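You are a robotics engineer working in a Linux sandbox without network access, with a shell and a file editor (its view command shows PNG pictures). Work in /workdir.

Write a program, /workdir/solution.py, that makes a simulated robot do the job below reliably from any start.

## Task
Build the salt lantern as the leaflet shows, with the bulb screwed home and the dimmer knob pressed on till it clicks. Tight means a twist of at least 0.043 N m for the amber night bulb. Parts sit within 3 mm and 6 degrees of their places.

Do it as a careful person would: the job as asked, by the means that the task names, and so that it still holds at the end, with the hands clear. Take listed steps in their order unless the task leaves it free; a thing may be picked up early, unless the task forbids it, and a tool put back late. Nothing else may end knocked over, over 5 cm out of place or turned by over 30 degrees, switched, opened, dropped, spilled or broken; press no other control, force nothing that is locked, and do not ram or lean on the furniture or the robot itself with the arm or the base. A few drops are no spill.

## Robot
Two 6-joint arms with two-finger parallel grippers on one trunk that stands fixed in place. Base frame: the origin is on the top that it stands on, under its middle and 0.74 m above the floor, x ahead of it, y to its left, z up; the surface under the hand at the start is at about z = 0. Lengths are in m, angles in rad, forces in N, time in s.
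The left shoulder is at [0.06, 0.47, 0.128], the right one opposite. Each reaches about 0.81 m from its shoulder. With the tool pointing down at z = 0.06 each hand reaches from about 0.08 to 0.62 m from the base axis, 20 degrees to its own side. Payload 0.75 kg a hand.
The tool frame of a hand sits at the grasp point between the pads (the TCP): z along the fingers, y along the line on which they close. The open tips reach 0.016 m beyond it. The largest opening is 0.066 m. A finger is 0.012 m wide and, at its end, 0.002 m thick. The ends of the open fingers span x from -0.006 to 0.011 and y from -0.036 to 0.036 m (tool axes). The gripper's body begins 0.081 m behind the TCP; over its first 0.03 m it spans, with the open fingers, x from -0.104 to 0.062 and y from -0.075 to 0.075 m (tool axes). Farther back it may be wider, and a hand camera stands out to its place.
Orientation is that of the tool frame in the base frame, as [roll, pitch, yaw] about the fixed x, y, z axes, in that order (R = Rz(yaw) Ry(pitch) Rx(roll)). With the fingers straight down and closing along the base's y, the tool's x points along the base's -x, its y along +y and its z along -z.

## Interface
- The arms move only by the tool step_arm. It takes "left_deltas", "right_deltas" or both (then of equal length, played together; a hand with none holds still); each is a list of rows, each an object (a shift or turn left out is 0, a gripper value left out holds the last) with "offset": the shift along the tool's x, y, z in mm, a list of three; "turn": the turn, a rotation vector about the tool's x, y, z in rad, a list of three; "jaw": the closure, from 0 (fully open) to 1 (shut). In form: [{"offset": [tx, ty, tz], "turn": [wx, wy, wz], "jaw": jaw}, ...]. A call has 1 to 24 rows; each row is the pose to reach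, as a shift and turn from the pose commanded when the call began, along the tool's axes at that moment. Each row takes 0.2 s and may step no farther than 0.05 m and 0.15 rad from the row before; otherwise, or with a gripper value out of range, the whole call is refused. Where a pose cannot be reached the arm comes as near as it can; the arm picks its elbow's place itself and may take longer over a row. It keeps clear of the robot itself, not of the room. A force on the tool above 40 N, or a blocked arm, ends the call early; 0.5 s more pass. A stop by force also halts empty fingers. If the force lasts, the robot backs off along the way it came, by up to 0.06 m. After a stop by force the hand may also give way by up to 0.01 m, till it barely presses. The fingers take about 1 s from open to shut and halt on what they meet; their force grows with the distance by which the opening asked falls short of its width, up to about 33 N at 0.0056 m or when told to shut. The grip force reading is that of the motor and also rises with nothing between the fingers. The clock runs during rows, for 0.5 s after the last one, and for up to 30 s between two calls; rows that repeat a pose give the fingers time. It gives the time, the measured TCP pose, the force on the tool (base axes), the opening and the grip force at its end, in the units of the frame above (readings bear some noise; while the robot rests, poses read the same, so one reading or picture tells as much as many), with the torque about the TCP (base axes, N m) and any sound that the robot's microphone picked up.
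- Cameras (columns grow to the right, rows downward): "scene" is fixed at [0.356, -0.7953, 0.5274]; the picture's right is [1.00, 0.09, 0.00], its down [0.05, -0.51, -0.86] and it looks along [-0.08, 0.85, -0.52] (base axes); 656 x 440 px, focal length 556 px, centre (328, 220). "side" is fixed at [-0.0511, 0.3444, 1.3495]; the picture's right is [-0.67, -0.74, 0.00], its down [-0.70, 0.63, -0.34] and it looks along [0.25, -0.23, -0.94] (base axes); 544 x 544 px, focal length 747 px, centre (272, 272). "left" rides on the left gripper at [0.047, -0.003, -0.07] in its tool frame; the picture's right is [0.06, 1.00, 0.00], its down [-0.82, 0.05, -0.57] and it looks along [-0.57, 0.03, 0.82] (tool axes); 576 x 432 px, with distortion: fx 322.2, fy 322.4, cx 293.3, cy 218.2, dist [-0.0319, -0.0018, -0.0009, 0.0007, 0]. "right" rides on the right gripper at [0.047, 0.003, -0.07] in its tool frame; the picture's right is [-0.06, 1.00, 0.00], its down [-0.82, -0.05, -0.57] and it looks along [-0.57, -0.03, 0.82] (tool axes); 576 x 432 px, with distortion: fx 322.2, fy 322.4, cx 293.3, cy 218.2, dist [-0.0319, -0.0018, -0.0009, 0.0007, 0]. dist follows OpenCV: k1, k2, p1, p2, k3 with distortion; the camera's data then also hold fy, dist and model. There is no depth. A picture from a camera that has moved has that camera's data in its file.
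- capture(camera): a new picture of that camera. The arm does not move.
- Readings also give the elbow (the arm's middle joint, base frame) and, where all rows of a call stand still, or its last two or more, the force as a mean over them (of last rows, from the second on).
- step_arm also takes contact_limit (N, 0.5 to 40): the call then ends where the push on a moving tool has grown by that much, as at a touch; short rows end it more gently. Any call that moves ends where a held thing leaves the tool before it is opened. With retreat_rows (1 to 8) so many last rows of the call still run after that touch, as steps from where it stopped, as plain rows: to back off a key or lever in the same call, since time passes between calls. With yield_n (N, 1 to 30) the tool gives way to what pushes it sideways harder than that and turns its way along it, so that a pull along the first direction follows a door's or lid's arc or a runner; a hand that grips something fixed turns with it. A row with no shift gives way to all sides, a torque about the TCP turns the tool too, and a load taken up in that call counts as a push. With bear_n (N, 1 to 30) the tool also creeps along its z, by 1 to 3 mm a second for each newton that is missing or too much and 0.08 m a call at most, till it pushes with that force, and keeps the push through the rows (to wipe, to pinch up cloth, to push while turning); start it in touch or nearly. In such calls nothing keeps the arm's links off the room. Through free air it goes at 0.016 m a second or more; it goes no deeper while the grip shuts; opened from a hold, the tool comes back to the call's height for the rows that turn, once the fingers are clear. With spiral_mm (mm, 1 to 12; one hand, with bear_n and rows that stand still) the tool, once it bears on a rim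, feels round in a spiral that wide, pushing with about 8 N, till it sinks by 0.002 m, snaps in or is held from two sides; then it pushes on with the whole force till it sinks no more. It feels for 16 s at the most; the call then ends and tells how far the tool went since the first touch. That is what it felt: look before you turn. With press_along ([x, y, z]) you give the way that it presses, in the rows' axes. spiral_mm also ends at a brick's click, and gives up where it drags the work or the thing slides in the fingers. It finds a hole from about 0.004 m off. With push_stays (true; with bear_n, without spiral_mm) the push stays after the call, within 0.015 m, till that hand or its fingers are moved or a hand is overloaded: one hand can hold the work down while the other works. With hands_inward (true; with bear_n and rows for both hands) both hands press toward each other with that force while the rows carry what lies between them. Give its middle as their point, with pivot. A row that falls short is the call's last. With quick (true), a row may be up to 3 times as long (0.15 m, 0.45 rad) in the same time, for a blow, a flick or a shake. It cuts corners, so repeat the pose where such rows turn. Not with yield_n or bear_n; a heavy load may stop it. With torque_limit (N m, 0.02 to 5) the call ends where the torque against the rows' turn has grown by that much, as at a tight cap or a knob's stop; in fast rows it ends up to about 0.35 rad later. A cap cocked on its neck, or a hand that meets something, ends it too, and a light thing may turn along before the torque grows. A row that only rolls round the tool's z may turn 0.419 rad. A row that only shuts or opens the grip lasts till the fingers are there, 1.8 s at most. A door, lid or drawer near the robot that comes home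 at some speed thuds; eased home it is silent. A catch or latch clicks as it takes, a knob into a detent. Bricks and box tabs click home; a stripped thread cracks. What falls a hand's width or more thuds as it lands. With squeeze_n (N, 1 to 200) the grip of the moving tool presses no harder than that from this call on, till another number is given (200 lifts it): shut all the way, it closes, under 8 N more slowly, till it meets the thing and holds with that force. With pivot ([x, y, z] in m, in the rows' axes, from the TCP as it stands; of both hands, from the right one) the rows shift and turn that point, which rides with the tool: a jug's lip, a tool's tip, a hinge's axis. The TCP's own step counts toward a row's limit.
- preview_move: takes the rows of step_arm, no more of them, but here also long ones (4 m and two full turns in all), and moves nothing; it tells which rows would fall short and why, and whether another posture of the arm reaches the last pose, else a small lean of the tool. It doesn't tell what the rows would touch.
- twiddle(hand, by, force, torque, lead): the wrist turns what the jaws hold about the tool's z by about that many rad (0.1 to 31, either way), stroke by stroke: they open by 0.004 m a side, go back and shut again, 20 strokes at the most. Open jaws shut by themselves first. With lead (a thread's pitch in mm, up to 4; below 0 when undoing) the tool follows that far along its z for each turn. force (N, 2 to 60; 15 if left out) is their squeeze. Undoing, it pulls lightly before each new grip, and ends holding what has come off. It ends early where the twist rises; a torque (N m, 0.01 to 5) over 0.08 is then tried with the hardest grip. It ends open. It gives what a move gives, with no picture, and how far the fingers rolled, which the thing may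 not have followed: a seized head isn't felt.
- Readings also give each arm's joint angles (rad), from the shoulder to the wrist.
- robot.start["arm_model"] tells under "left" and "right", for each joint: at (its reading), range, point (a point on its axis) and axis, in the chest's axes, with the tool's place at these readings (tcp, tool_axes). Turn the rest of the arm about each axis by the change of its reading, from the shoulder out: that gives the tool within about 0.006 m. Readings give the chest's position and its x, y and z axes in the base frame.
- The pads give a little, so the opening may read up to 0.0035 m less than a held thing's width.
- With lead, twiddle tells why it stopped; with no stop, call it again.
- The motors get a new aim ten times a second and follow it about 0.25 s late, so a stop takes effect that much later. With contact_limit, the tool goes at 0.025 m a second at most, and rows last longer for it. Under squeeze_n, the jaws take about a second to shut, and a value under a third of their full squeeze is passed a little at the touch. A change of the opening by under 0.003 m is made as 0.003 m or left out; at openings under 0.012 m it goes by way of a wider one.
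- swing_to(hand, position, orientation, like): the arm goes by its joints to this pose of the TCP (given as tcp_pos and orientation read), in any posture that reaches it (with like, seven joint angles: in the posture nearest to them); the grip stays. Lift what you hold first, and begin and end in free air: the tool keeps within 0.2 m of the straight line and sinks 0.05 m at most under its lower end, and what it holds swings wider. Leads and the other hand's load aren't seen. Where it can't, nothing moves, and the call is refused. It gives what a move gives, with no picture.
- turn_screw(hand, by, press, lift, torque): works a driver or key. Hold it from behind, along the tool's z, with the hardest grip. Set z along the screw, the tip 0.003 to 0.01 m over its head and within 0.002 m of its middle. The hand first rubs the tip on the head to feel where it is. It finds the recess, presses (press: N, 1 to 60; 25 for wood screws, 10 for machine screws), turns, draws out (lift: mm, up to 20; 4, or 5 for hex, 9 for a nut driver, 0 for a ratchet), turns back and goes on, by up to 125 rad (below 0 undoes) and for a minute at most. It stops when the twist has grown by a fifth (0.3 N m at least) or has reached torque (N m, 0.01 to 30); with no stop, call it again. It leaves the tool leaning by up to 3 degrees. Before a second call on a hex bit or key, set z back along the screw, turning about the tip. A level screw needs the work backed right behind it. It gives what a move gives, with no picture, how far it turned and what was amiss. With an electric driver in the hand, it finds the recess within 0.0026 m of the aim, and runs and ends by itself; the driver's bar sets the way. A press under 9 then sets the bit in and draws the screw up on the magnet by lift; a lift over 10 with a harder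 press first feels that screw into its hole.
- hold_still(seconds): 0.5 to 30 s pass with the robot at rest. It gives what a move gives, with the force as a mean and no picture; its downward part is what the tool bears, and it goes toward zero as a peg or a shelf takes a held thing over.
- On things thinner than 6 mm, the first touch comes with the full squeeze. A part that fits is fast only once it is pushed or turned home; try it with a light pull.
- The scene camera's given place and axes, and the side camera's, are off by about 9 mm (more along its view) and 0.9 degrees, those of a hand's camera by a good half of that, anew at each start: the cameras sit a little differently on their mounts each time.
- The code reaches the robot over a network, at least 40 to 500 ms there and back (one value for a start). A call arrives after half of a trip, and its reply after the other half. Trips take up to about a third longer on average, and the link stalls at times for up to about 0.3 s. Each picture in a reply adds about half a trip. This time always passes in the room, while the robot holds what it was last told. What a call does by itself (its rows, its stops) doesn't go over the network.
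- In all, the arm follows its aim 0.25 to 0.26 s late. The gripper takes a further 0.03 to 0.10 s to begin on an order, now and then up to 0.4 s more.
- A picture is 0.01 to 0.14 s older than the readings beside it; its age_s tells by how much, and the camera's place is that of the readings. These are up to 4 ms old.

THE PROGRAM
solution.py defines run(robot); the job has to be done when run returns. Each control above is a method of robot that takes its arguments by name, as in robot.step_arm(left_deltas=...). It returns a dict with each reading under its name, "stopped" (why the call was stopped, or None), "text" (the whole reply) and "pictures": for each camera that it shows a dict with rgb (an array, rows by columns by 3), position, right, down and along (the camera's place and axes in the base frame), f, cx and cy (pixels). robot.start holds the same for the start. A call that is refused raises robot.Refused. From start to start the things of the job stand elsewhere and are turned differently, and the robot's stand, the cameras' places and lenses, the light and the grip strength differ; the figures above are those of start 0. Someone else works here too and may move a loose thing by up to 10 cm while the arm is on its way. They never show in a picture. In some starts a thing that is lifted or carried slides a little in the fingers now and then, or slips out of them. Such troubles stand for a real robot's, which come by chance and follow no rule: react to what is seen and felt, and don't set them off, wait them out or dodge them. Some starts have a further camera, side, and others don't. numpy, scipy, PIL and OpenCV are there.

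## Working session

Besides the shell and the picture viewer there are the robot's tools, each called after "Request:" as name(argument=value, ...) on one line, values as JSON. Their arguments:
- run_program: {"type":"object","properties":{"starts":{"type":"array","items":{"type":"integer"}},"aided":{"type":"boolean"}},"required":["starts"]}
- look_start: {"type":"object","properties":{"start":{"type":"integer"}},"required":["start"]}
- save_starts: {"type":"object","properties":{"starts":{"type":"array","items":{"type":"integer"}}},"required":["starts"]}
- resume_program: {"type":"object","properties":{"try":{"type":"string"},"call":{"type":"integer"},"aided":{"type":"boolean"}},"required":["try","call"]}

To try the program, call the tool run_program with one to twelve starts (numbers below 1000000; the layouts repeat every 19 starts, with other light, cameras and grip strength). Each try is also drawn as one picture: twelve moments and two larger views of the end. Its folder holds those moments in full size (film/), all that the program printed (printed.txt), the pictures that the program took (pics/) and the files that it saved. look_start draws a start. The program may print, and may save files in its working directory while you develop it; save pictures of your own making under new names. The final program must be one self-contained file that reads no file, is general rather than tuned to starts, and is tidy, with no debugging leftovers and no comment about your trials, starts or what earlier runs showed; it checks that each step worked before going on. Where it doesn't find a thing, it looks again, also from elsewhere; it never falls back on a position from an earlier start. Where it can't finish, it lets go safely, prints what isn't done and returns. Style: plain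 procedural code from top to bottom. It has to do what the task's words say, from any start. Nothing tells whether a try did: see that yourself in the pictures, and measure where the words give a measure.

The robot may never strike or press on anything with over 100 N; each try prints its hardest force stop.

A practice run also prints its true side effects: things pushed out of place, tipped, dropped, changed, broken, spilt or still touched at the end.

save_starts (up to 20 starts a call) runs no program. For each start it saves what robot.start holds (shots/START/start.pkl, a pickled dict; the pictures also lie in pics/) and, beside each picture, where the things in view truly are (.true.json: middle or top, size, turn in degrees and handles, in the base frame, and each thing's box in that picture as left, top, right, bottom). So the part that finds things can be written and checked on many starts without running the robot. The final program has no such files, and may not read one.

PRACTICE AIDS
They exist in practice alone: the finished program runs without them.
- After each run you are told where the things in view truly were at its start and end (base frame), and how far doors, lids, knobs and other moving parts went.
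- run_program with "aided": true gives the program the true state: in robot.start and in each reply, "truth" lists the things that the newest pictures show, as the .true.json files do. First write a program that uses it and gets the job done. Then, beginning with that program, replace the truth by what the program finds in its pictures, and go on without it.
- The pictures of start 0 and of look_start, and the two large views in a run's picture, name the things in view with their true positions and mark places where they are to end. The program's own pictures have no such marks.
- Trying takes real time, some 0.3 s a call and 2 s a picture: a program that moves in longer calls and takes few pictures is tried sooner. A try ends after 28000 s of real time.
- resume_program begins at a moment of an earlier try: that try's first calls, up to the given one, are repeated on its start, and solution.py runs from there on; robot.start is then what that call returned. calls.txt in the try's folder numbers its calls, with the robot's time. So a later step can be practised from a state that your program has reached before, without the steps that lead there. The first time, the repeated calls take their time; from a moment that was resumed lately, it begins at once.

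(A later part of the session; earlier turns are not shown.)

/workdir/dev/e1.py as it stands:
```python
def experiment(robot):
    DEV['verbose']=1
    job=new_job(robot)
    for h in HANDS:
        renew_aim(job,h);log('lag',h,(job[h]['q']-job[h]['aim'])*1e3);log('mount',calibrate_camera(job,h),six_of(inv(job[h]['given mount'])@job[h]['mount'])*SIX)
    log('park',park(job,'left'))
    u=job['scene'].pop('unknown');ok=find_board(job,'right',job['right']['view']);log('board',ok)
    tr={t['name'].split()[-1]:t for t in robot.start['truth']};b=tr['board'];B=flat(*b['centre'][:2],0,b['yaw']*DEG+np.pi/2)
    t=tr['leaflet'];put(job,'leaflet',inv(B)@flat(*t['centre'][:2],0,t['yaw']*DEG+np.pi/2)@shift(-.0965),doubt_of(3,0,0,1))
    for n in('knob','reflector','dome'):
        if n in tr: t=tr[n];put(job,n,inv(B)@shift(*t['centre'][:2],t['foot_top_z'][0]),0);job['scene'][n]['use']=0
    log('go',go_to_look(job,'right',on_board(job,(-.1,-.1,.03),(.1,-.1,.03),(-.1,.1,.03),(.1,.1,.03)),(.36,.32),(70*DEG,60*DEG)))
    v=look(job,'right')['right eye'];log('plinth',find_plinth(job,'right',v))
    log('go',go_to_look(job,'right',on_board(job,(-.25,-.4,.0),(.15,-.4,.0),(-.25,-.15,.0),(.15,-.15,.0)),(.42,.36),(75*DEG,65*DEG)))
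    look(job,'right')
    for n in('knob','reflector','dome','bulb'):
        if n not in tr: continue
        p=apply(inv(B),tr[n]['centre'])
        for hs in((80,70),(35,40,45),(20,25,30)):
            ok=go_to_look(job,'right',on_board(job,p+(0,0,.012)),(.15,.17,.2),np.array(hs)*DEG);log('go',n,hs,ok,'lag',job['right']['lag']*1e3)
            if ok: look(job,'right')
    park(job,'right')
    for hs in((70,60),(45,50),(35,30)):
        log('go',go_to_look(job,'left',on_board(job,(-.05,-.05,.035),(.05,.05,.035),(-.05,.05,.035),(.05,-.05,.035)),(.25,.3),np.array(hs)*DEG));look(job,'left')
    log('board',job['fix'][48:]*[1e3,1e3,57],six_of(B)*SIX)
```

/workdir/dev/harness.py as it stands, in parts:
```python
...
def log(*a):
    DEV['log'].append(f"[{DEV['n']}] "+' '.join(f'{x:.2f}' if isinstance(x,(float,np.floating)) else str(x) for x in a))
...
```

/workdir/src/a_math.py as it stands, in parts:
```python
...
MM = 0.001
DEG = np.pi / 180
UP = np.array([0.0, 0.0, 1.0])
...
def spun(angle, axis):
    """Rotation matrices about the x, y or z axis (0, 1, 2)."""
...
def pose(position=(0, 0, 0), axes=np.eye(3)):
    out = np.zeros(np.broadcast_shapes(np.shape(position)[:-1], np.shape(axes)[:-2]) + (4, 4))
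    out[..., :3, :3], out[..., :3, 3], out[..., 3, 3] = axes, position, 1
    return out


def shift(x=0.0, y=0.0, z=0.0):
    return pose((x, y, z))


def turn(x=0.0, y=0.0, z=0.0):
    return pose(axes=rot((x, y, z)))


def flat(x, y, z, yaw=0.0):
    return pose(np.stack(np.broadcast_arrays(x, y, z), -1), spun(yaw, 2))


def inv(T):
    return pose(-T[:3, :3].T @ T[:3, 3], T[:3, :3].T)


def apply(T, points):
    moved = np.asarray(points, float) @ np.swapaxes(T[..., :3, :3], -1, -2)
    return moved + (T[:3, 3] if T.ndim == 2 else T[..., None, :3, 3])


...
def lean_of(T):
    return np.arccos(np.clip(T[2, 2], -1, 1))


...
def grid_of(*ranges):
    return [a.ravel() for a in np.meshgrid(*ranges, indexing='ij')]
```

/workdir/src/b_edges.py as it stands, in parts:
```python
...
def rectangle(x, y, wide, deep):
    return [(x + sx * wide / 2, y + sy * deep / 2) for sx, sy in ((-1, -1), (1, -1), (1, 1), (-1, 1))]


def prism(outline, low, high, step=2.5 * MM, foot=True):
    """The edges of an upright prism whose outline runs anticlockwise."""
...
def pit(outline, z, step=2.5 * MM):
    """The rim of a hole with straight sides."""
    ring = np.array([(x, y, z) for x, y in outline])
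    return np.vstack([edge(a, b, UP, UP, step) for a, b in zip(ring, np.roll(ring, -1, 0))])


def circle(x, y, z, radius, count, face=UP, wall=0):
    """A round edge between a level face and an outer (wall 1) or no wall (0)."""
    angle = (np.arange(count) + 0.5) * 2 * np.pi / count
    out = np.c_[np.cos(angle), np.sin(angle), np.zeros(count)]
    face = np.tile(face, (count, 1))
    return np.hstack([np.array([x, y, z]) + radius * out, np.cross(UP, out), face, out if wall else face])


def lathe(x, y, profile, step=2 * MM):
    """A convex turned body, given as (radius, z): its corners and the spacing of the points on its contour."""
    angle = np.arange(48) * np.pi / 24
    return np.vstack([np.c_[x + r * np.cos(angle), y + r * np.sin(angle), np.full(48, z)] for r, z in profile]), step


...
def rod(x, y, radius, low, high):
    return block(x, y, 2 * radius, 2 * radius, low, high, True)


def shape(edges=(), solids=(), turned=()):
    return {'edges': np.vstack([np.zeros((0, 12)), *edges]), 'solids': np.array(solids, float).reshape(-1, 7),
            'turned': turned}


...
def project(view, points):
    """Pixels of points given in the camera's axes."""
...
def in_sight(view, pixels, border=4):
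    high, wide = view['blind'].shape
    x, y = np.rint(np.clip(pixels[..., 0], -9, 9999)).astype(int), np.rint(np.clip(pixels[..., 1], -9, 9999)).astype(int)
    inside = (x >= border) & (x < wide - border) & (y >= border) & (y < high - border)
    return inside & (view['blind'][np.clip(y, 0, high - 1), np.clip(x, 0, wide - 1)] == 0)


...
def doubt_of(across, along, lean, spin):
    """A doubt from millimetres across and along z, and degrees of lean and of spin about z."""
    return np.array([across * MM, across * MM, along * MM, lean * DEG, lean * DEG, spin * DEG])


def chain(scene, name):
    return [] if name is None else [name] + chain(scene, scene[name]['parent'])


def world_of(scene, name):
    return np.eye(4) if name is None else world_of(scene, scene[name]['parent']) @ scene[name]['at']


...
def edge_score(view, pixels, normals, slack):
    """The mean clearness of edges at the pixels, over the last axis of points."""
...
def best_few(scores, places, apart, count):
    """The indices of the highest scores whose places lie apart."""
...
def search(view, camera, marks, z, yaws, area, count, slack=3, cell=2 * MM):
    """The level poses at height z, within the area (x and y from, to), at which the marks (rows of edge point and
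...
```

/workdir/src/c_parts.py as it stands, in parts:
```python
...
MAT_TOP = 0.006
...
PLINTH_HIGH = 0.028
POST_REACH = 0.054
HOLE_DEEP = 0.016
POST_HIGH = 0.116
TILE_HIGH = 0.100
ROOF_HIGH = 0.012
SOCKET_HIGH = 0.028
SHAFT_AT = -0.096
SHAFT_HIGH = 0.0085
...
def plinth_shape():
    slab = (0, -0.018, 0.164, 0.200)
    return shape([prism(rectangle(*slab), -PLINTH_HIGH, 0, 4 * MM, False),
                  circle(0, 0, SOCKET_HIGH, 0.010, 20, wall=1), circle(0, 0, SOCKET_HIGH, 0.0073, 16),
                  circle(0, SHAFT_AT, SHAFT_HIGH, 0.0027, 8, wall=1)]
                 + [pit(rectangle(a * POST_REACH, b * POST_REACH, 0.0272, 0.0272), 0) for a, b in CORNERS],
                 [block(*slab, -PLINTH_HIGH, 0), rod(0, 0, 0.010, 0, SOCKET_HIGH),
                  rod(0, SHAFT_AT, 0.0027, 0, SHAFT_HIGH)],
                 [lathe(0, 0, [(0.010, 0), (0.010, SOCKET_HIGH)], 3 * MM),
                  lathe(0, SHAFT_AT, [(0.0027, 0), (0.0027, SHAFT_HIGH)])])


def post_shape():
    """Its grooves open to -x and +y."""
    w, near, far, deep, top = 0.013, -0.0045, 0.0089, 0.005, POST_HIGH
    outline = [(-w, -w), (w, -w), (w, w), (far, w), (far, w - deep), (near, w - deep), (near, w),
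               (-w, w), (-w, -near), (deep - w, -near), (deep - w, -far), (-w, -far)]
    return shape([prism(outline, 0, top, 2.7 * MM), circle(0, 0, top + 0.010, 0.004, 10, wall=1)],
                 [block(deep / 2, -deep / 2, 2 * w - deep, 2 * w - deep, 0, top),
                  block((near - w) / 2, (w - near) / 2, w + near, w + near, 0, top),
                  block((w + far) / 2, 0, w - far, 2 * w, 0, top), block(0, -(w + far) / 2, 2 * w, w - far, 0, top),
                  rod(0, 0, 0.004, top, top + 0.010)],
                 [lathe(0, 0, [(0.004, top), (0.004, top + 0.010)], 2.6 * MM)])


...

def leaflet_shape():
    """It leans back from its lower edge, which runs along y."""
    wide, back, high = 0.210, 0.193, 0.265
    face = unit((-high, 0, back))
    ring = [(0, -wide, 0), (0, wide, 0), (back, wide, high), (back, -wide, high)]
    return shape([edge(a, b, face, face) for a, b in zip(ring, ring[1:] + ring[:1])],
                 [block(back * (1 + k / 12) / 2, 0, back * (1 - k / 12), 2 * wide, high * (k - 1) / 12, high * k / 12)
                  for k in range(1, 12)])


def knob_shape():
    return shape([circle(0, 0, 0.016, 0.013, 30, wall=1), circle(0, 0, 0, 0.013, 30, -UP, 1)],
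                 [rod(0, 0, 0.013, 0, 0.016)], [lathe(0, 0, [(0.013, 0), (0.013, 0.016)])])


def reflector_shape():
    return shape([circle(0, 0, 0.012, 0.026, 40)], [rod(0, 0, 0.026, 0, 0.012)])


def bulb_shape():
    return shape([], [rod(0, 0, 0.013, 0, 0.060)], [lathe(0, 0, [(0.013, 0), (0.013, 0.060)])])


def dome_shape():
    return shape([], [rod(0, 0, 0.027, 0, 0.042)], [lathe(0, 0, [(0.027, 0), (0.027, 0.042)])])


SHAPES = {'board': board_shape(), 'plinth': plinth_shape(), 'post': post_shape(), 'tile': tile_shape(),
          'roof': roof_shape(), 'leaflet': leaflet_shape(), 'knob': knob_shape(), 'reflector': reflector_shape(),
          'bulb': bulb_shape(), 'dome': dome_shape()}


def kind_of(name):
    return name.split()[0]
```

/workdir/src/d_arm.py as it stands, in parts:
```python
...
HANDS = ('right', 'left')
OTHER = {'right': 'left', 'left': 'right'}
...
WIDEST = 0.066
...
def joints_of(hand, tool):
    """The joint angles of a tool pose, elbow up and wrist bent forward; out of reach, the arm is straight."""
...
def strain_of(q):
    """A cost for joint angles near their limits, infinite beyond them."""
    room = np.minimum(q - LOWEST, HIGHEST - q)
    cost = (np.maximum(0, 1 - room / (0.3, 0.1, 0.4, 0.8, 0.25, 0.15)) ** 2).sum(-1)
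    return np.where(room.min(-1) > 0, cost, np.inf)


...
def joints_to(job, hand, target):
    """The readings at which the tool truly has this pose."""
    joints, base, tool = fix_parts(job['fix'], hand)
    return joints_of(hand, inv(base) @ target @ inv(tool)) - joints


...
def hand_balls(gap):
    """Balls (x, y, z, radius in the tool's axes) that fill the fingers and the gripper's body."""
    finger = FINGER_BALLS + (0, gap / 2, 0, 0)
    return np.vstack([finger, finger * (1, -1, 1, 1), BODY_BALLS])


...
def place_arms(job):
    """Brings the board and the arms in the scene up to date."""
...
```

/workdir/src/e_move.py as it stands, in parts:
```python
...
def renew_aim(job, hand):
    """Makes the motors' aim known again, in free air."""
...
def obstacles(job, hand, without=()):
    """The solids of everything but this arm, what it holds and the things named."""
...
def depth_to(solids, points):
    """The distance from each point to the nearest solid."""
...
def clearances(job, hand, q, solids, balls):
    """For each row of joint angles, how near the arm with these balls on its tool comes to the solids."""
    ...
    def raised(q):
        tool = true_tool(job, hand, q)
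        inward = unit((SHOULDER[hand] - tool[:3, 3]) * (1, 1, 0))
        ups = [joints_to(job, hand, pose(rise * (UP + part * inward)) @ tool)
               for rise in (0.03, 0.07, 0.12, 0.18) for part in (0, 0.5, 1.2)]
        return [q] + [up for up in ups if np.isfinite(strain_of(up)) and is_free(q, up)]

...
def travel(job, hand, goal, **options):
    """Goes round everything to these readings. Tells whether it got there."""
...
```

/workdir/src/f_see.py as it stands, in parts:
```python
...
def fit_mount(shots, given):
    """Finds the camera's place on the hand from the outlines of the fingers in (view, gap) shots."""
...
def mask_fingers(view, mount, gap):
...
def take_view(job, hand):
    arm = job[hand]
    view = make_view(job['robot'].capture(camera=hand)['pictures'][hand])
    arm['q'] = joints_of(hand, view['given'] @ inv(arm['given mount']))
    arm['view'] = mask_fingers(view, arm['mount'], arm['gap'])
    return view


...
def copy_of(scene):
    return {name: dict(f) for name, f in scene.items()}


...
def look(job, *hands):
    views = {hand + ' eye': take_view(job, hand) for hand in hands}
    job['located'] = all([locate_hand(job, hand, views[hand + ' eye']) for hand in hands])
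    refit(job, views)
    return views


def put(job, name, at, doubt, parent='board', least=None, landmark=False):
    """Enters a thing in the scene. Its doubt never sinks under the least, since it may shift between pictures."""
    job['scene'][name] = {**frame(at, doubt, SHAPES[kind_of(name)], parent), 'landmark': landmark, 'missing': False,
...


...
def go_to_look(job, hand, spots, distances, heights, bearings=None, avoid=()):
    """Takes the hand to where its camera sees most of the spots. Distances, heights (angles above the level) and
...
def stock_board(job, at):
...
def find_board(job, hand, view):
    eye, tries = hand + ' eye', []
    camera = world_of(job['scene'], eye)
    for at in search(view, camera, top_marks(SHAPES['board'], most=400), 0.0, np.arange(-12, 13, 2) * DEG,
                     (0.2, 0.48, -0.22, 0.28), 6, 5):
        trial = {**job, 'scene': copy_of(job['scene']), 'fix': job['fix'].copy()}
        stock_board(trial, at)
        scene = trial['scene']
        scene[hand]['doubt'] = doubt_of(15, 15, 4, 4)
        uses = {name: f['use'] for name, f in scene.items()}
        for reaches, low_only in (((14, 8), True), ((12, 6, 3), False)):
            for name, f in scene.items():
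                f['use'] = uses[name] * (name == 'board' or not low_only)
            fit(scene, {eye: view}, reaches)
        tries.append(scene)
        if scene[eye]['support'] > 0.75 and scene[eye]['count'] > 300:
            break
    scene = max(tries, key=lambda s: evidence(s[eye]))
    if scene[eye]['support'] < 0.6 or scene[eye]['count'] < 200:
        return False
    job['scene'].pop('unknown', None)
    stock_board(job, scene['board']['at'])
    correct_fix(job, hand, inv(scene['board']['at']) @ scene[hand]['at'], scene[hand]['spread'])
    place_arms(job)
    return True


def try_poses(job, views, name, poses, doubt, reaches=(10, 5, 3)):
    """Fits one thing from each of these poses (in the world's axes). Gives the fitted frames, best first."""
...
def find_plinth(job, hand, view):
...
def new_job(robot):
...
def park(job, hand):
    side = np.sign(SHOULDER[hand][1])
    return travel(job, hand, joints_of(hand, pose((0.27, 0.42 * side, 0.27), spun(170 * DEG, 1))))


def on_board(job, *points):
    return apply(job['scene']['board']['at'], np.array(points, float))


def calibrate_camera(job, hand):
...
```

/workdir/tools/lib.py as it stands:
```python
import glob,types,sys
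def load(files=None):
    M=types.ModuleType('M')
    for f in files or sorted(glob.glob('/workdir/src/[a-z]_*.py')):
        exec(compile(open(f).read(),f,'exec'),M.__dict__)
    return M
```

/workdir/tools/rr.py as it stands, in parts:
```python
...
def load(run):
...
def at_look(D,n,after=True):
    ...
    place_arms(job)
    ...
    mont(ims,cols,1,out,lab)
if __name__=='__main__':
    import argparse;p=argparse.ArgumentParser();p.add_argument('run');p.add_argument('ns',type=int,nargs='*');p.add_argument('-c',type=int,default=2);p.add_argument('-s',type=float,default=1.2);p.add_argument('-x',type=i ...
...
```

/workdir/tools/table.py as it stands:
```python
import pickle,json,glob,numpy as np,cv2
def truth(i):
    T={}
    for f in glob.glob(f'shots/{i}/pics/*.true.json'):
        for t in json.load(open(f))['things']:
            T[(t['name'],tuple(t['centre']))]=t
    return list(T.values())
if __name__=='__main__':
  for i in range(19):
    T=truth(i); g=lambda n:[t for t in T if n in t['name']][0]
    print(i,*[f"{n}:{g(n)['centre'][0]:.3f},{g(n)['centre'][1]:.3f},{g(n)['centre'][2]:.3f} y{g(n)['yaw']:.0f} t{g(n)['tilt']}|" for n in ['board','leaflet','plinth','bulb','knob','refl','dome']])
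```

View /workdir/v/a.png

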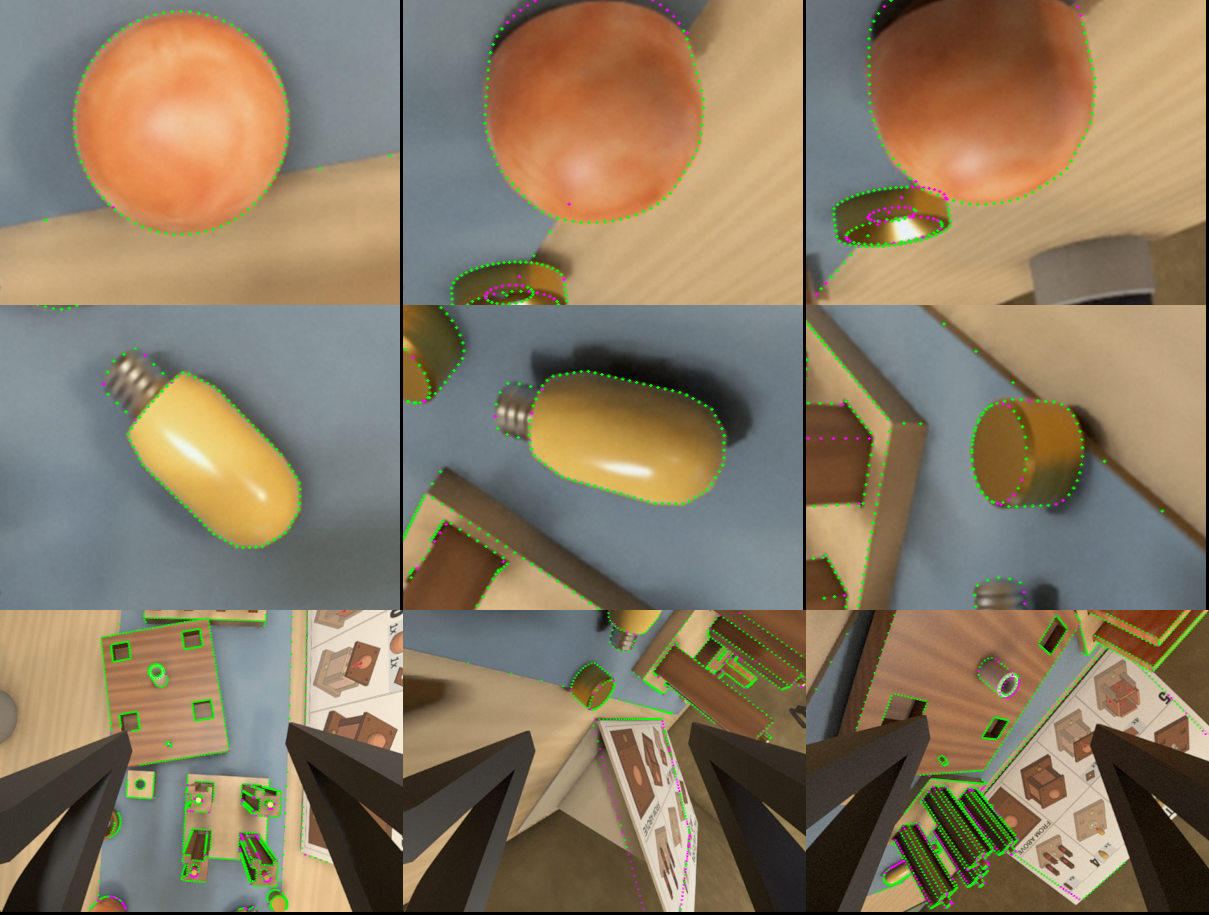

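```bash
cd /workdir && python3 - <<'E'
s=open('/workdir/src/c_parts.py').read()
a=s.index('def knob_shape');b=s.index('SHAPES = ')
s=s[:a]+'''def knob_shape():
    return shape([circle(0, 0, 0.016, 0.0116, 30)], [rod(0, 0, 0.0127, 0, 0.015)],
                 [lathe(0, 0, MM * np.array([(12.4, 0.5), (12.9, 1.5), (12.9, 14.6), (11.6, 16)]))])


def reflector_shape():
    return shape([circle(0, 0, 0.012, 0.022, 36), circle(0, 0, 0.004, 0.011, 22)], [rod(0, 0, 0.026, 0, 0.004)],
                 [lathe(0, 0, [(0.026, 0), (0.026, 0.012)], 2.5 * MM)])


BULB_GLASS = MM * np.array([(10.5, 14.2), (13.1, 22), (13.1, 46.8), (11.2, 54), (7.1, 58), (1.3, 60)])


def bulb_shape():
    return shape([], [rod(0, 0, 0.010, 0.015, 0.054), rod(0, 0, 0.0124, 0.022, 0.047), rod(0, 0, 0.0055, 0, 0.059)],
                 [lathe(0, 0, BULB_GLASS, 1.7 * MM), lathe(0, 0, MM * np.array([(3, 0), (6.5, 2), (6.5, 20)]), 3 * MM)])


def dome_shape():
    return shape([], [rod(0, 0, 0.0262, 0.005, 0.021), rod(0, 0, 0.019, 0, 0.035), rod(0, 0, 0.010, 0, 0.040)],
                 [lathe(0, 0, MM * np.array([(26.3, 4.5), (27.1, 12), (27.1, 19), (25.3, 27), (19, 36.5), (11, 41), (0, 42)]))])


'''+s[b:]
s=s.replace("wide, back, high = 0.210, 0.193, 0.265","wide, back, high = 0.210, 0.180, 0.268")
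s=s.replace("[lathe(0, 0, [(0.010, 0), (0.010, SOCKET_HIGH)], 3 * MM),\n                  lathe(0, SHAFT_AT, [(0.0027, 0), (0.0027, SHAFT_HIGH)])]","[lathe(0, 0, [(0.010, 0), (0.010, SOCKET_HIGH)], 3 * MM),\n                  lathe(0, SHAFT_AT, [(0.0027, 0), (0.0027, SHAFT_HIGH)])]")
s=s.replace("""                  circle(0, 0, SOCKET_HIGH, 0.010, 20, wall=1), circle(0, 0, SOCKET_HIGH, 0.0073, 16),
                  circle(0, SHAFT_AT, SHAFT_HIGH, 0.0027, 8, wall=1)]""","""                  circle(0, 0, SOCKET_HIGH, 0.0073, 16)]""")
s=s.replace("shape([prism(outline, 0, top, 2.7 * MM), circle(0, 0, top + 0.010, 0.004, 10, wall=1)],","shape([prism(outline, 0, top, 2.7 * MM)],")
s=s.replace("    return shape([prism(rectangle(*slab), -PLINTH_HIGH, 0, 4 * MM, False),\n                  circle(","    return shape([prism(rectangle(*slab), -PLINTH_HIGH, 0, 4 * MM, False), circle(")
open('/workdir/src/c_parts.py','w').write(s)
s=open('/workdir/src/b_edges.py').read()
a=s.index('def circle(');b=s.index('def lathe(')
s=s[:a]+'''def circle(x, y, z, radius, count):
    """A round edge that is seen from above."""
    angle = (np.arange(count) + 0.5) * 2 * np.pi / count
    out = np.c_[np.cos(angle), np.sin(angle), np.zeros(count)]
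    return np.hstack([np.array([x, y, z]) + radius * out, np.cross(UP, out), np.tile(np.r_[UP, UP], (count, 1))])


'''+s[b:]
open('/workdir/src/b_edges.py','w').write(s)
E
cat > src/g_find.py <<'E'
# ---------------------------------------------------------------- finding the loose parts

LOOSE = ('dome', 'reflector', 'bulb', 'knob')
LYING = shift(-0.030, 0, 0.013) @ turn(y=np.pi / 2)
TABLE = (-0.02, 0.66, -0.58, 0.45)


def loose_marks(name):
    """The outline of a part from above, over the place where it rests."""
    if name == 'bulb':
        side = [(z - 0.030, r) for r, z in BULB_GLASS]
        return pit(side + [(x, -y) for x, y in reversed(side)], 0.013, 3 * MM)
    rings = {'dome': [(0.018, 0.027, 40)], 'knob': [(0.016, 0.0125, 24)],
             'reflector': [(0.012, 0.026, 40), (0.012, 0.022, 20), (0.004, 0.011, 20)]}[name]
    return np.vstack([circle(0, 0, *ring) for ring in rings])


def hue_share(view, camera, name, at):
    """The share of a part's patch in the picture that has its colour: salmon for the dome, else yellow."""
    pixels = project(view, apply(inv(camera) @ at, SHAPES[name]['turned'][0][0]))
    patch = np.zeros_like(view['blind'])
    cv2.fillConvexPoly(patch, cv2.convexHull(np.int32(np.rint(np.clip(pixels, -999, 999)))), 1)
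    red, green, blue = np.log(view['image'][(cv2.erode(patch, None) > 0) & (view['blind'] == 0)] + 6).T
    if not len(red):
        return 0.0
    salmon = (red - green > 0.28) & (green - blue < 1.6 * (red - green))
    return np.mean(salmon if name == 'dome' else (green - blue > 0.42) & ~salmon)


def resting(job, name, at):
    """A pose found for a part, set down on what lies under it, and the doubt about that."""
    scene = job['scene']
    middle = apply(at, (0, 0, 0.030 if name == 'bulb' else 0))
    x, y, _ = apply(inv(scene['board']['at']), middle)
    inside = min(0.140 - abs(x), 0.420 - abs(y))
    level = MAT_TOP if inside > 0 else 0.0
    if 'plinth' in scene:
        x, y, _ = apply(inv(world_of(scene, 'plinth')), middle)
        if abs(x) < 0.082 and abs(y + 0.018) < 0.1:
            level, inside = MAT_TOP + PLINTH_HIGH, 1.0
    astride = -0.030 < inside < 0.008
    if name == 'bulb':
        return (flat(*middle[:2], level, np.arctan2(at[1, 2], at[0, 2])) @ LYING,
                np.array([(3 if astride else 0.7) * MM, 5 * MM, 5 * MM, 15 * DEG, (8 if astride else 2) * DEG, 0]))
    if astride:
        return shift(*middle[:2], 0.004), doubt_of(5, 2, 7, 0)
    return shift(*middle[:2], level), doubt_of(5, 0.5, 1, 0)


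def is_taken(job, name, point):
    """Whether another known thing fills this place."""
    scene = job['scene']
    solids = obstacles(job, None, [n for n in scene if n in (name, 'room', 'leaflet') or scene[n].get('missing')])
    return depth_to(solids, point[None])[0] < 0.003


def spot_part(job, hand, view, name, area=TABLE):
    """Looks for a loose part in a picture; gives its fitted frame or None."""
    eye = hand + ' eye'
    camera, board = world_of(job['scene'], eye), job['scene']['board']['at']
    yaws = np.arange(0, 360, 7.5) * DEG if name == 'bulb' else [0.0]
    found = []
    for place in search(view, camera, loose_marks(name), 0.004, yaws, area, 10, cell=1.5 * MM):
        at, doubt = resting(job, name, place @ LYING if name == 'bulb' else place)
        middle = apply(at, (0, 0, 0.036 if name == 'bulb' else 0.009))
        if hue_share(view, camera, name, at) > 0.3 and not is_taken(job, name, middle):
            f = try_poses(job, {eye: view}, name, [at], doubt, (6, 4, 3))[0]
            f['hue'] = hue_share(view, camera, name, board @ f['at'])
            if f['support'] > 0.55 and f['hue'] > 0.4 and f['count'] > {'knob': 30}.get(name, 45):
                found.append(f)
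    return max(found, key=lambda f: f['support'] + 0.5 * f['hue'], default=None)


def note_part(job, name, f):
    put(job, name, f['at'], f['doubt'], least=np.minimum(f['doubt'], doubt_of(2, 1, 3, 0)))


def find_leaflet(job, hand, view):
    """The leaflet leans beyond the mat. Its lower edge and the feet of its sides tell where."""
    board = job['scene']['board']['at']
    poses = board @ flat(*grid_of(np.arange(0.145, 0.2, 0.004), np.arange(-0.15, 0.15, 0.004), [0.0], np.arange(-4, 5, 1) * DEG))
    rows = SHAPES['leaflet']['edges'][::2]
    seen = inv(world_of(job['scene'], hand + ' eye')) @ poses
    pixels = project(view, apply(seen, rows[:, :3]))
    way = project(view, apply(seen, rows[:, :3] + MM * rows[:, 3:6])) - pixels
    scores = edge_score(view, pixels, way[..., ::-1] * (1, -1), 5)
    picks = best_few(scores, poses[:, :3, 3], 0.02, 4)
    return try_poses(job, {hand + ' eye': view}, 'leaflet', poses[picks], doubt_of(5, 0, 0, 1.5))[0]
E
cat > /tmp/m.py <<'E'
import sys;sys.path.insert(0,'tools')
from rr import *
import types
from table import truth
def test(job,h,v,i,tag):
    T={t['name'].split()[-1]:t for t in truth(i)};b=T['board'];B=flat(*b['centre'][:2],0,b['yaw']*DEG+np.pi/2);out=tag;t=time.time()
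    for n in LOOSE: job['scene'].pop(n,0)
    for n in LOOSE:
        c=apply(inv(B),T[n]['centre']);px=project(v,apply(inv(world_of(job['scene'],h+' eye'))@job['scene']['board']['at'],c));vis=in_sight(v,px,12)
        f=spot_part(job,h,v,n)
        if f:
            note_part(job,n,f);e=(apply(f['at'],(0,0,T[n]['size'][2]/2))-c)*1e3
            out+=f" | {n[:4]} {'BAD ' if np.abs(e).max()>5 else ''}{np.abs(e).max():.0f} s{f['support']:.2f} h{f['hue']:.2f} n{f['count']}"
        elif vis: out+=f' | {n} MISSED {px.round()}'
    print(out,f'{time.time()-t:.1f}s')
for run,i in(('008_start1',1),('008_start4',4)):
    D=load(run)
    for n in(13,15):
        job,v=at_look(D,n);test(job,'right',v['right eye'],i,f'{run} {n}')
for i in range(19):
    s=pickle.load(open(f'shots/{i}/start.pkl','rb'));h='right'
    job=new_job(types.SimpleNamespace(start=s))
    v=job[h]['view'];sup,job[h]['mount']=fit_mount([(v,job[h]['gap'])],job[h]['mount']);mask_fingers(v,job[h]['mount'],job[h]['gap']);del job['scene']['unknown'];place_arms(job)
    if find_board(job,h,v): find_plinth(job,h,v);test(job,h,v,i,str(i))
E
python3 /tmp/m.py
```

```text
008_start1 13 | knob 2 s0.97 h0.97 n40 0.7s
008_start1 15 | dome 0 s1.00 h1.00 n85 | refl 2 s0.89 h0.73 n98 | bulb 1 s0.95 h0.93 n81 | knob BAD 272 s0.64 h0.56 n56 0.7s
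008_start4 13 0.7s
008_start4 15 | refl 0 s0.90 h0.84 n124 | bulb 2 s0.90 h0.97 n82 | knob 0 s0.98 h0.91 n45 0.8s
0 | bulb 2 s0.87 h0.96 n61 0.7s
1 0.6s
2 | bulb MISSED [183. 217.] | knob MISSED [136. 141.] 0.7s
3 | bulb 3 s0.87 h0.86 n75 0.6s
4 | bulb BAD 289 s0.56 h0.46 n63 | knob MISSED [203. 137.] 0.7s
5 | bulb 2 s0.94 h0.99 n82 | knob 2 s0.94 h0.93 n68 0.7s
6 | bulb MISSED [ 31. 158.] | knob 2 s0.92 h0.93 n64 0.8s
7 | bulb 2 s0.98 h0.97 n56 0.7s
8 | bulb 1 s0.96 h0.96 n85 | knob 1 s0.92 h0.89 n73 0.8s
9 | knob MISSED [78. 58.] 0.7s
10 | knob 1 s0.97 h0.94 n70 0.8s
11 | knob 1 s0.93 h0.96 n54 0.7s
12 | dome 1 s1.00 h1.00 n47 | bulb 3 s0.84 h0.91 n76 | knob MISSED [253. 214.] 0.7s
14 | bulb MISSED [13. 33.] | knob 1 s0.92 h0.95 n65 0.8s
15 | bulb 1 s0.92 h0.91 n77 0.7s
16 | bulb MISSED [243. 195.] | knob 0 s0.90 h0.91 n73 0.7s
17 0.7s
18 | bulb BAD 8 s0.93 h0.79 n57 | knob 0 s0.89 h0.85 n45 0.8s
```

```bash
cd /workdir && python3 - <<'E'
s=open('/workdir/src/g_find.py').read()
s=s.replace("f['support'] > 0.55 and f['hue'] > 0.4","f['support'] > 0.68 and f['hue'] > 0.55")
s=s.replace("""    return try_poses(job, {hand + ' eye': view}, 'leaflet', poses[picks], doubt_of(5, 0, 0, 1.5))[0]
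""","""    best = try_poses(job, {hand + ' eye': view}, 'leaflet', poses[picks], doubt_of(5, 0, 0, 1.5))[0]
    return best if best['support'] > 0.5 and best['count'] > 40 else None


def patch(x0, x1, y0, y1, z=0.01):
    return np.column_stack(grid_of(np.linspace(x0, x1, 4), np.linspace(y0, y1, 4), [z]))


def is_known(job, name):
    return name in job['scene'] and not job['scene'][name]['missing']


def look_over(job, hand, spots, names, avoid):
    \"\"\"Looks down on the spots from a new place and enters those of the named things that it finds.\"\"\"
    if not go_to_look(job, hand, spots, (0.36, 0.31, 0.41), np.array([78, 66, 55]) * DEG, avoid=avoid):
        return
    view = look(job, hand)[hand + ' eye']
    avoid.append(world_of(job['scene'], hand + ' eye')[:3, 3])
    for name in names:
        if name == 'plinth' and not is_known(job, name):
            find_plinth(job, hand, view)
        elif not is_known(job, name):
            found = spot_part(job, hand, view, name)
            if found:
                note_part(job, name, found)


def find_things(job, names, first=None):
    \"\"\"Searches the table, beginning round the point first, till the named things are known.\"\"\"
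    board = job['scene']['board']['at']
    patches = [patch(-0.14, 0.12, -0.12, 0.12), patch(-0.24, 0.06, -0.43, -0.17), patch(-0.04, 0.24, -0.45, -0.2),
               patch(-0.29, -0.1, -0.2, 0.1), patch(0.05, 0.22, -0.28, -0.05), patch(-0.29, -0.08, 0.0, 0.3),
               patch(-0.1, 0.2, 0.05, 0.4)]
    patches = [apply(board, p) for p in patches]
    if first is not None:
        patches = [patch(-0.11, 0.11, -0.11, 0.11) + first * (1, 1, 0)] * 2 + patches
    avoid = []
    for spots in patches * 2:
        if all(is_known(job, name) for name in names):
            break
        hand = 'right' if spots[:, 1].mean() < 0.13 else 'left'
        park(job, OTHER[hand])
        look_over(job, hand, spots, names, avoid)
    return all(is_known(job, name) for name in names)


def survey(job):
    \"\"\"Calibrates the cameras and finds the board, the leaflet, the plinth and the loose parts.\"\"\"
    scene = job['scene']
    for hand in HANDS:
        renew_aim(job, hand)
        if not calibrate_camera(job, hand):
            park(job, hand)
            calibrate_camera(job, hand)
    park(job, 'left')
    avoid = []
    for y in (-0.1, -0.05, -0.18, 0.0, -0.1):
        if find_board(job, 'right', job['right']['view']):
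            break
        go_to_look(job, 'right', patch(0.22, 0.44, y - 0.1, y + 0.1), (0.38, 0.34), np.array([80, 70]) * DEG, avoid=avoid)
        take_view(job, 'right')
        place_arms(job)
        avoid.append(world_of(scene, 'right eye')[:3, 3])
    else:
        return False
    put(job, 'leaflet', shift(0.160), 0.0)
    scene['leaflet'].update(use=0, margin=0.005, form=leaflet_shape(0.33))
    avoid = []
    for _ in range(2):
        go_to_look(job, 'right', on_board(job, *patch(-0.05, 0.24, -0.26, 0.05, 0.03)), (0.38, 0.34), np.array([70, 60]) * DEG,
                   np.arange(-1, 4) * 20 * DEG, avoid)
        view = look(job, 'right')['right eye']
        avoid.append(world_of(scene, 'right eye')[:3, 3])
        found = find_leaflet(job, 'right', view)
        if found:
            scene['leaflet'].update(at=found['at'], form=SHAPES['leaflet'])
            break
    return find_things(job, ('plinth',) + LOOSE)
""")
open('/workdir/src/g_find.py','w').write(s)
s=open('/workdir/src/c_parts.py').read()
s=s.replace("def leaflet_shape():","def leaflet_shape(wide=0.210):").replace("wide, back, high = 0.210, 0.180, 0.268","back, high = 0.180, 0.268")
open('/workdir/src/c_parts.py','w').write(s)
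s=open('/workdir/src/f_see.py').read()
s=s.replace("""    return travel(job, hand, joints_of(hand, pose((0.27, 0.42 * side, 0.27), spun(170 * DEG, 1))))""","""    goal = joints_of(hand, pose((0.27, 0.42 * side, 0.27), spun(170 * DEG, 1)))
    return np.abs(goal - job[hand]['q']).max() < 0.1 or travel(job, hand, goal)""")
s=s.replace("""        trial = {**job, 'scene': copy_of(job['scene']), 'fix': job['fix'].copy()}
""","""        trial = {**job, 'scene': copy_of(job['scene']), 'fix': job['fix'].copy()}
        del trial['scene']['unknown']
""").replace("    job['scene'].pop('unknown', None)\n","    del job['scene']['unknown']\n")
open('/workdir/src/f_see.py','w').write(s)
E
cat > src/h_grip.py <<'E'
# ---------------------------------------------------------------- choosing a grip

PAD = np.array([0.002, 0.0, 0.008])
DOWN = np.diag([-1.0, 1.0, -1.0])
WIDTH = {'knob': 0.026, 'reflector': 0.052, 'bulb': 0.026, 'post': 0.026, 'tile': 0.012, 'roof': 0.0515, 'dome': 0.054}
OPENING = {'knob': 0.046, 'reflector': WIDEST, 'bulb': 0.046, 'post': 0.044, 'tile': 0.030, 'roof': 0.063, 'dome': WIDEST}
ROUND = flat(0.0, 0.0, 0.0, np.arange(24) * 15 * DEG)


def grip(point, bearing, tilt):
    """The tool's pose, in a part's axes, with the pads at the point. With tilt above 0 the camera is uppermost."""
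    return pose(point, spun(bearing, 2) @ DOWN @ spun(tilt * DEG, 1)) @ pose(-PAD)


def grips_of(kind):
    """Pairs of a cost and a grip."""
    if kind in ('knob', 'reflector', 'dome'):
        high = {'knob': 0.011, 'reflector': 0.0105, 'dome': 0.016}[kind]
        return [((t / 25) ** 2, grip((0, 0, high + abs(t) * 0.02 * MM), 0, t)) for t in range(-40, 41, 10)]
    if kind == 'bulb':
        return [(((abs(t) - 45) / 25) ** 2, grip((0, 0, 0.037), 0, t)) for t in range(-85, 86, 10) if abs(t) > 20]
    if kind == 'post':
        return [((t / 30) ** 2, grip(spun(k * np.pi / 2, 2) @ (0, 0, POST_HIGH - 0.016) + (-0.004, 0, 0) * np.array(k % 2 == 0)
                                     + (0, 0.004, 0) * np.array(k % 2 == 1), k * np.pi / 2, t))
                for k in range(4) for t in range(-50, 51, 10)]
    if kind == 'tile':
        return [((t / 30) ** 2, grip((0, 0, TILE_HIGH - 0.016), side * np.pi / 2, t))
                for side in (-1, 1) for t in range(-40, 41, 10)]
    return [((t / 20) ** 2, turn(z=k * np.pi / 2) @ grip((0, 0.0473, 0.0095), side, t))
            for k in range(4) for side in (0, np.pi) for t in range(-30, 31, 10)]


def reach_cost(job, hand, tools, rise):
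    """The strain of tool poses together with that of the same poses raised."""
    low, high = joints_to(job, hand, tools), joints_to(job, hand, shift(z=rise) @ tools)
    return strain_of(low) + 0.5 * strain_of(high) + np.where(np.abs(low - high).max(-1) > 0.3 + 8 * rise, np.inf, 0)


def cheapest_clear(job, hand, tools, costs, rise, solids, balls, limit=np.inf):
    """Of these tool poses, the cost and index of the best one that the hand can come down to without touching."""
    best = (limit, None)
    for i in np.argsort(costs):
        if costs[i] >= best[0]:
            break
        way = np.array([tools[i], shift(z=0.006) @ tools[i], shift(z=rise / 2) @ tools[i], shift(z=rise) @ tools[i],
                        tools[i] @ shift(z=-0.02), tools[i] @ shift(z=-0.04)])
        room = clearances(job, hand, joints_to(job, hand, way), solids, balls)
        total = costs[i] + 4 * max(0, 1 - room[1:].min() / 0.009) ** 2
        if room.min() > 0 and total < best[0]:
            best = (total, i)
    return best


def fixed_obstacles(job, hand, name):
    return obstacles(job, hand, [n for n in job['scene'] if n == name or kind_of(chain(job['scene'], n)[-1]) in HANDS])


def plan_grip(job, name, seats, rise, grips=None, hands=HANDS):
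    """The cost, hand and grip that take a part from where it is to one of the seats (poses in the world's axes).
    The grip is in the part's axes."""
    kind, at = kind_of(name), world_of(job['scene'], name)
    lying = kind == 'bulb' and lean_of(at) > 45 * DEG
    spins = ROUND[::12] if lying else ROUND if kind in LOOSE else ROUND[:1]
    base, poses = (np.array(column) for column in zip(*(grips or grips_of(kind))))
    best = (np.inf, None, None)
    for hand in hands:
        solids, balls = fixed_obstacles(job, hand, name), hand_balls(OPENING[kind])
        takes, puts = at @ spins @ poses[:, None], seats @ poses[:, None]
        take_costs, put_costs = reach_cost(job, hand, takes, 0.03), reach_cost(job, hand, puts, rise)
        least = base + take_costs.min(1) + put_costs.min(1)
        for g in np.argsort(least):
            if least[g] >= best[0]:
                break
            take, i = cheapest_clear(job, hand, takes[g], take_costs[g], 0.03, solids, balls)
            if i is not None:
                total, j = cheapest_clear(job, hand, puts[g], base[g] + take + put_costs[g], rise, solids, balls, best[0])
                if j is not None:
                    best = (total, hand, spins[i] @ poses[g])
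    return best


def plan_seat(job, name, seats, rise):
    """The index of the seat that suits the grip on a held part best, or None."""
    hand = job['scene'][name]['parent']
    tools = seats @ inv(job['scene'][name]['at'])
    return cheapest_clear(job, hand, tools, reach_cost(job, hand, tools, rise), rise, fixed_obstacles(job, hand, name),
                          hand_balls(min(WIDEST, job[hand]['gap'] + 0.012)))[1]


def seats_of(kind, k=0):
    """Where a part belongs, in the plinth's axes, in all its equal turns; and the height over that at which it first
    meets what takes it."""
    quarter = turn(z=k * np.pi / 2)
    roof = POST_HIGH - HOLE_DEEP
    return {'knob': (shift(y=SHAFT_AT) @ ROUND, SHAFT_HIGH),
            'reflector': (ROUND, SOCKET_HIGH),
            'bulb': (shift(z=SOCKET_HIGH - 0.012) @ ROUND, 0.012),
            'post': (quarter @ shift(POST_REACH, -POST_REACH, -HOLE_DEEP) @ ROUND[:1], HOLE_DEEP),
            'tile': (quarter @ shift(0.0562) @ ROUND[::12], roof),
            'roof': (shift(z=roof) @ ROUND[::6], 0.010),
            'dome': (shift(z=roof + ROOF_HIGH - 0.0045) @ ROUND, 0.0045)}[kind]
E
cat > tools/t_plan.py <<'E'
import sys;sys.path.insert(0,'tools')
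from rr import *
import types
from table import truth
def true_job(i):
    s=pickle.load(open(f'shots/{i}/start.pkl','rb'));job=new_job(types.SimpleNamespace(start=s));del job['scene']['unknown']
    T={t['name'].split()[-1]:t for t in truth(i)};b=T['board'];B=flat(*b['centre'][:2],0,b['yaw']*DEG+np.pi/2);stock_board(job,B)
    t=T['plinth'];put(job,'plinth',inv(B)@flat(*t['centre'][:2],.034,t['yaw']*DEG)@shift(0,.018,0),0)
    t=T['leaflet'];put(job,'leaflet',inv(B)@flat(*t['centre'][:2],0,t['yaw']*DEG+np.pi/2)@shift(-.0965),0);job['scene']['leaflet']['margin']=.005
    for n in LOOSE:
        t=T[n];put(job,n,inv(B)@(flat(*t['centre'][:2],t['foot_top_z'][0],t['yaw']*DEG+np.pi*(i%2))@LYING if n=='bulb' else shift(*t['centre'][:2],max(0,t['foot_top_z'][0])+.004*(t['tilt']>0))),0)
    place_arms(job);return job
def tilt(G): return np.degrees(np.arctan2(G[2,0],-G[2,2]))
if __name__=='__main__':
  for i in range(19):
    job=true_job(i);sc=job['scene'];P=world_of(sc,'plinth');out=f'{i:2d}';t=time.time()
    for kind in('knob','reflector','bulb','post','tile','roof','dome'):
        todo=list(range(4)) if kind in('post','tile') else [0]
        while todo:
            names=[n for n in sc if kind_of(n)==kind and sc[n]['parent']=='board']
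            opts=[min([plan_grip(job,n,P@seats_of(kind,k)[0],seats_of(kind,k)[1]+.012)+(n,k) for n in names],key=lambda o:o[0]) for k in todo]
            c,h,G,n,k=max(opts,key=lambda o:o[0]);todo.remove(k)
            out+=f" {kind[:3]}:{c:.1f}{h[0] if h else '-'}{tilt(G) if h else 0:.0f}";put(job,n,seats_of(kind,k)[0][0],0,'plinth')
    print(out,f'{time.time()-t:.1f}s',flush=True)
E
python3 tools/t_plan.py
```

```text
 0 kno:0.0r0 ref:0.2r10 bul:inf-0 pos:1.2r30 pos:0.4r20 pos:0.1r10 pos:0.0r0 til:1.5l30 til:0.5l20 til:0.1l0 til:0.0l0 roo:0.0l0 dom:0.6r20 0.5s
 1 kno:0.0r0 ref:0.3r10 bul:0.5r45 pos:1.0l30 pos:0.4r20 pos:0.2r10 pos:0.0r0 til:0.6l20 til:0.0l0 til:0.0l0 til:0.0l0 roo:0.0l0 dom:0.6r20 0.5s
 2 kno:0.2r-10 ref:0.1r0 bul:2.4r35 pos:0.5r20 pos:0.0r0 pos:0.0r0 pos:0.0r0 til:2.2r40 til:0.5l20 til:0.1l-10 til:0.0l0 roo:0.0l0 dom:0.1r0 0.6s
 3 kno:0.0l0 ref:0.8l20 bul:0.0r-45 pos:0.5l20 pos:1.2l30 pos:1.8l-40 pos:0.2r-10 til:0.1l-10 til:0.1l0 til:0.0l0 til:0.0l0 roo:0.0l0 dom:1.5r30 0.7s
 4 kno:0.2r-10 ref:0.1r0 bul:inf-0 pos:0.1r10 pos:0.0r0 pos:0.0r0 pos:0.0r0 til:1.3r-30 til:0.2l10 til:0.1l-10 til:0.0l0 roo:0.0l0 dom:0.8r10 0.6s
 5 kno:0.2r0 ref:0.2r0 bul:inf-0 pos:0.4r-20 pos:0.0r0 pos:0.0r0 pos:0.0r0 til:1.8r-40 til:0.4l20 til:0.1l-10 til:0.0l0 roo:0.0l0 dom:0.7r10 0.6s
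 6 kno:0.0r0 ref:0.4r10 bul:0.6r45 pos:1.0l30 pos:0.6r20 pos:0.4r10 pos:0.0r0 til:0.7l20 til:0.4l10 til:0.0l0 til:0.0l0 roo:0.0l0 dom:0.7r20 0.5s
 7 kno:0.0l0 ref:0.8l20 bul:0.0r-45 pos:0.1l10 pos:0.5l20 pos:0.4r20 pos:0.1r-10 til:0.0l0 til:0.0l0 til:0.0l0 til:0.0l0 roo:0.0l0 dom:1.4r30 0.7s
 8 kno:0.0r0 ref:0.4r10 bul:inf-0 pos:0.1r-10 pos:0.1r-10 pos:0.0r0 pos:0.0r0 til:0.9r20 til:2.0r-40 til:0.5l20 til:0.5l20 roo:0.3l10 dom:0.6r10 0.6s
 9 kno:0.2r10 ref:0.8r0 bul:0.6r65 pos:0.1r10 pos:0.0r0 pos:0.0r0 pos:0.0r0 til:2.0l-40 til:0.4l10 til:0.0l0 til:0.0l0 roo:0.0l0 dom:0.6r10 0.7s
10 kno:1.1r-20 ref:0.1r0 bul:inf-0 pos:0.5r20 pos:0.1r10 pos:0.0r0 pos:0.0r0 til:1.5r-30 til:0.4l20 til:0.1l0 til:0.0l0 roo:0.0l0 dom:0.6r10 0.7s
11 kno:0.0r0 ref:0.2r0 bul:inf-0 pos:0.4r20 pos:0.1r10 pos:0.0r0 pos:0.0r0 til:1.3r-30 til:0.5l20 til:0.1l-10 til:0.0l0 roo:0.0l0 dom:1.0r10 0.6s
12 kno:4.1r-20 ref:0.2r10 bul:3.1r65 pos:1.0l30 pos:0.5r20 pos:0.2r10 pos:0.0r0 til:0.9l20 til:0.4l10 til:0.0l0 til:0.0l0 roo:0.0l0 dom:0.7r20 0.7s
13 kno:1.6r-30 ref:0.1l0 bul:3.4r-75 pos:0.1l10 pos:0.5l20 pos:0.4r20 pos:0.0r0 til:0.2l10 til:0.0l0 til:0.0l0 til:0.0l0 roo:0.0l0 dom:0.7r-20 0.6s
14 kno:0.0r0 ref:0.4r10 bul:0.0r-45 pos:1.0l30 pos:0.6r20 pos:0.4r-20 pos:0.0r0 til:0.7l20 til:0.2l10 til:0.0l0 til:0.0l0 roo:0.0l0 dom:0.7r-20 0.5s
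15 kno:0.9r10 ref:0.1r0 bul:inf-0 pos:0.5r20 pos:0.1r0 pos:0.0r0 pos:0.0r0 til:2.1l-40 til:0.1l-10 til:0.0l0 til:0.0l0 roo:0.0l0 dom:0.2r10 0.6s
16 kno:0.5r10 ref:0.6r10 bul:inf-0 pos:0.1r0 pos:0.0r0 pos:0.0r0 pos:0.0r0 til:0.5r-20 til:0.8r20 til:0.1l10 til:0.1l10 roo:0.0l0 dom:1.0r10 0.7s
17 kno:0.0r0 ref:0.7r0 bul:inf-0 pos:0.4r-20 pos:0.0r0 pos:0.0r0 pos:0.0r0 til:0.9r20 til:1.1r-30 til:0.6l20 til:0.5l20 roo:0.4l10 dom:0.3r10 0.7s
18 kno:1.5r30 ref:0.5l10 bul:0.0r-45 pos:0.1l10 pos:0.5l20 pos:0.4r-20 pos:0.1r10 til:0.0l0 til:0.0l0 til:0.0l0 til:0.0l0 roo:0.0l0 dom:1.1r-20 0.6s
```

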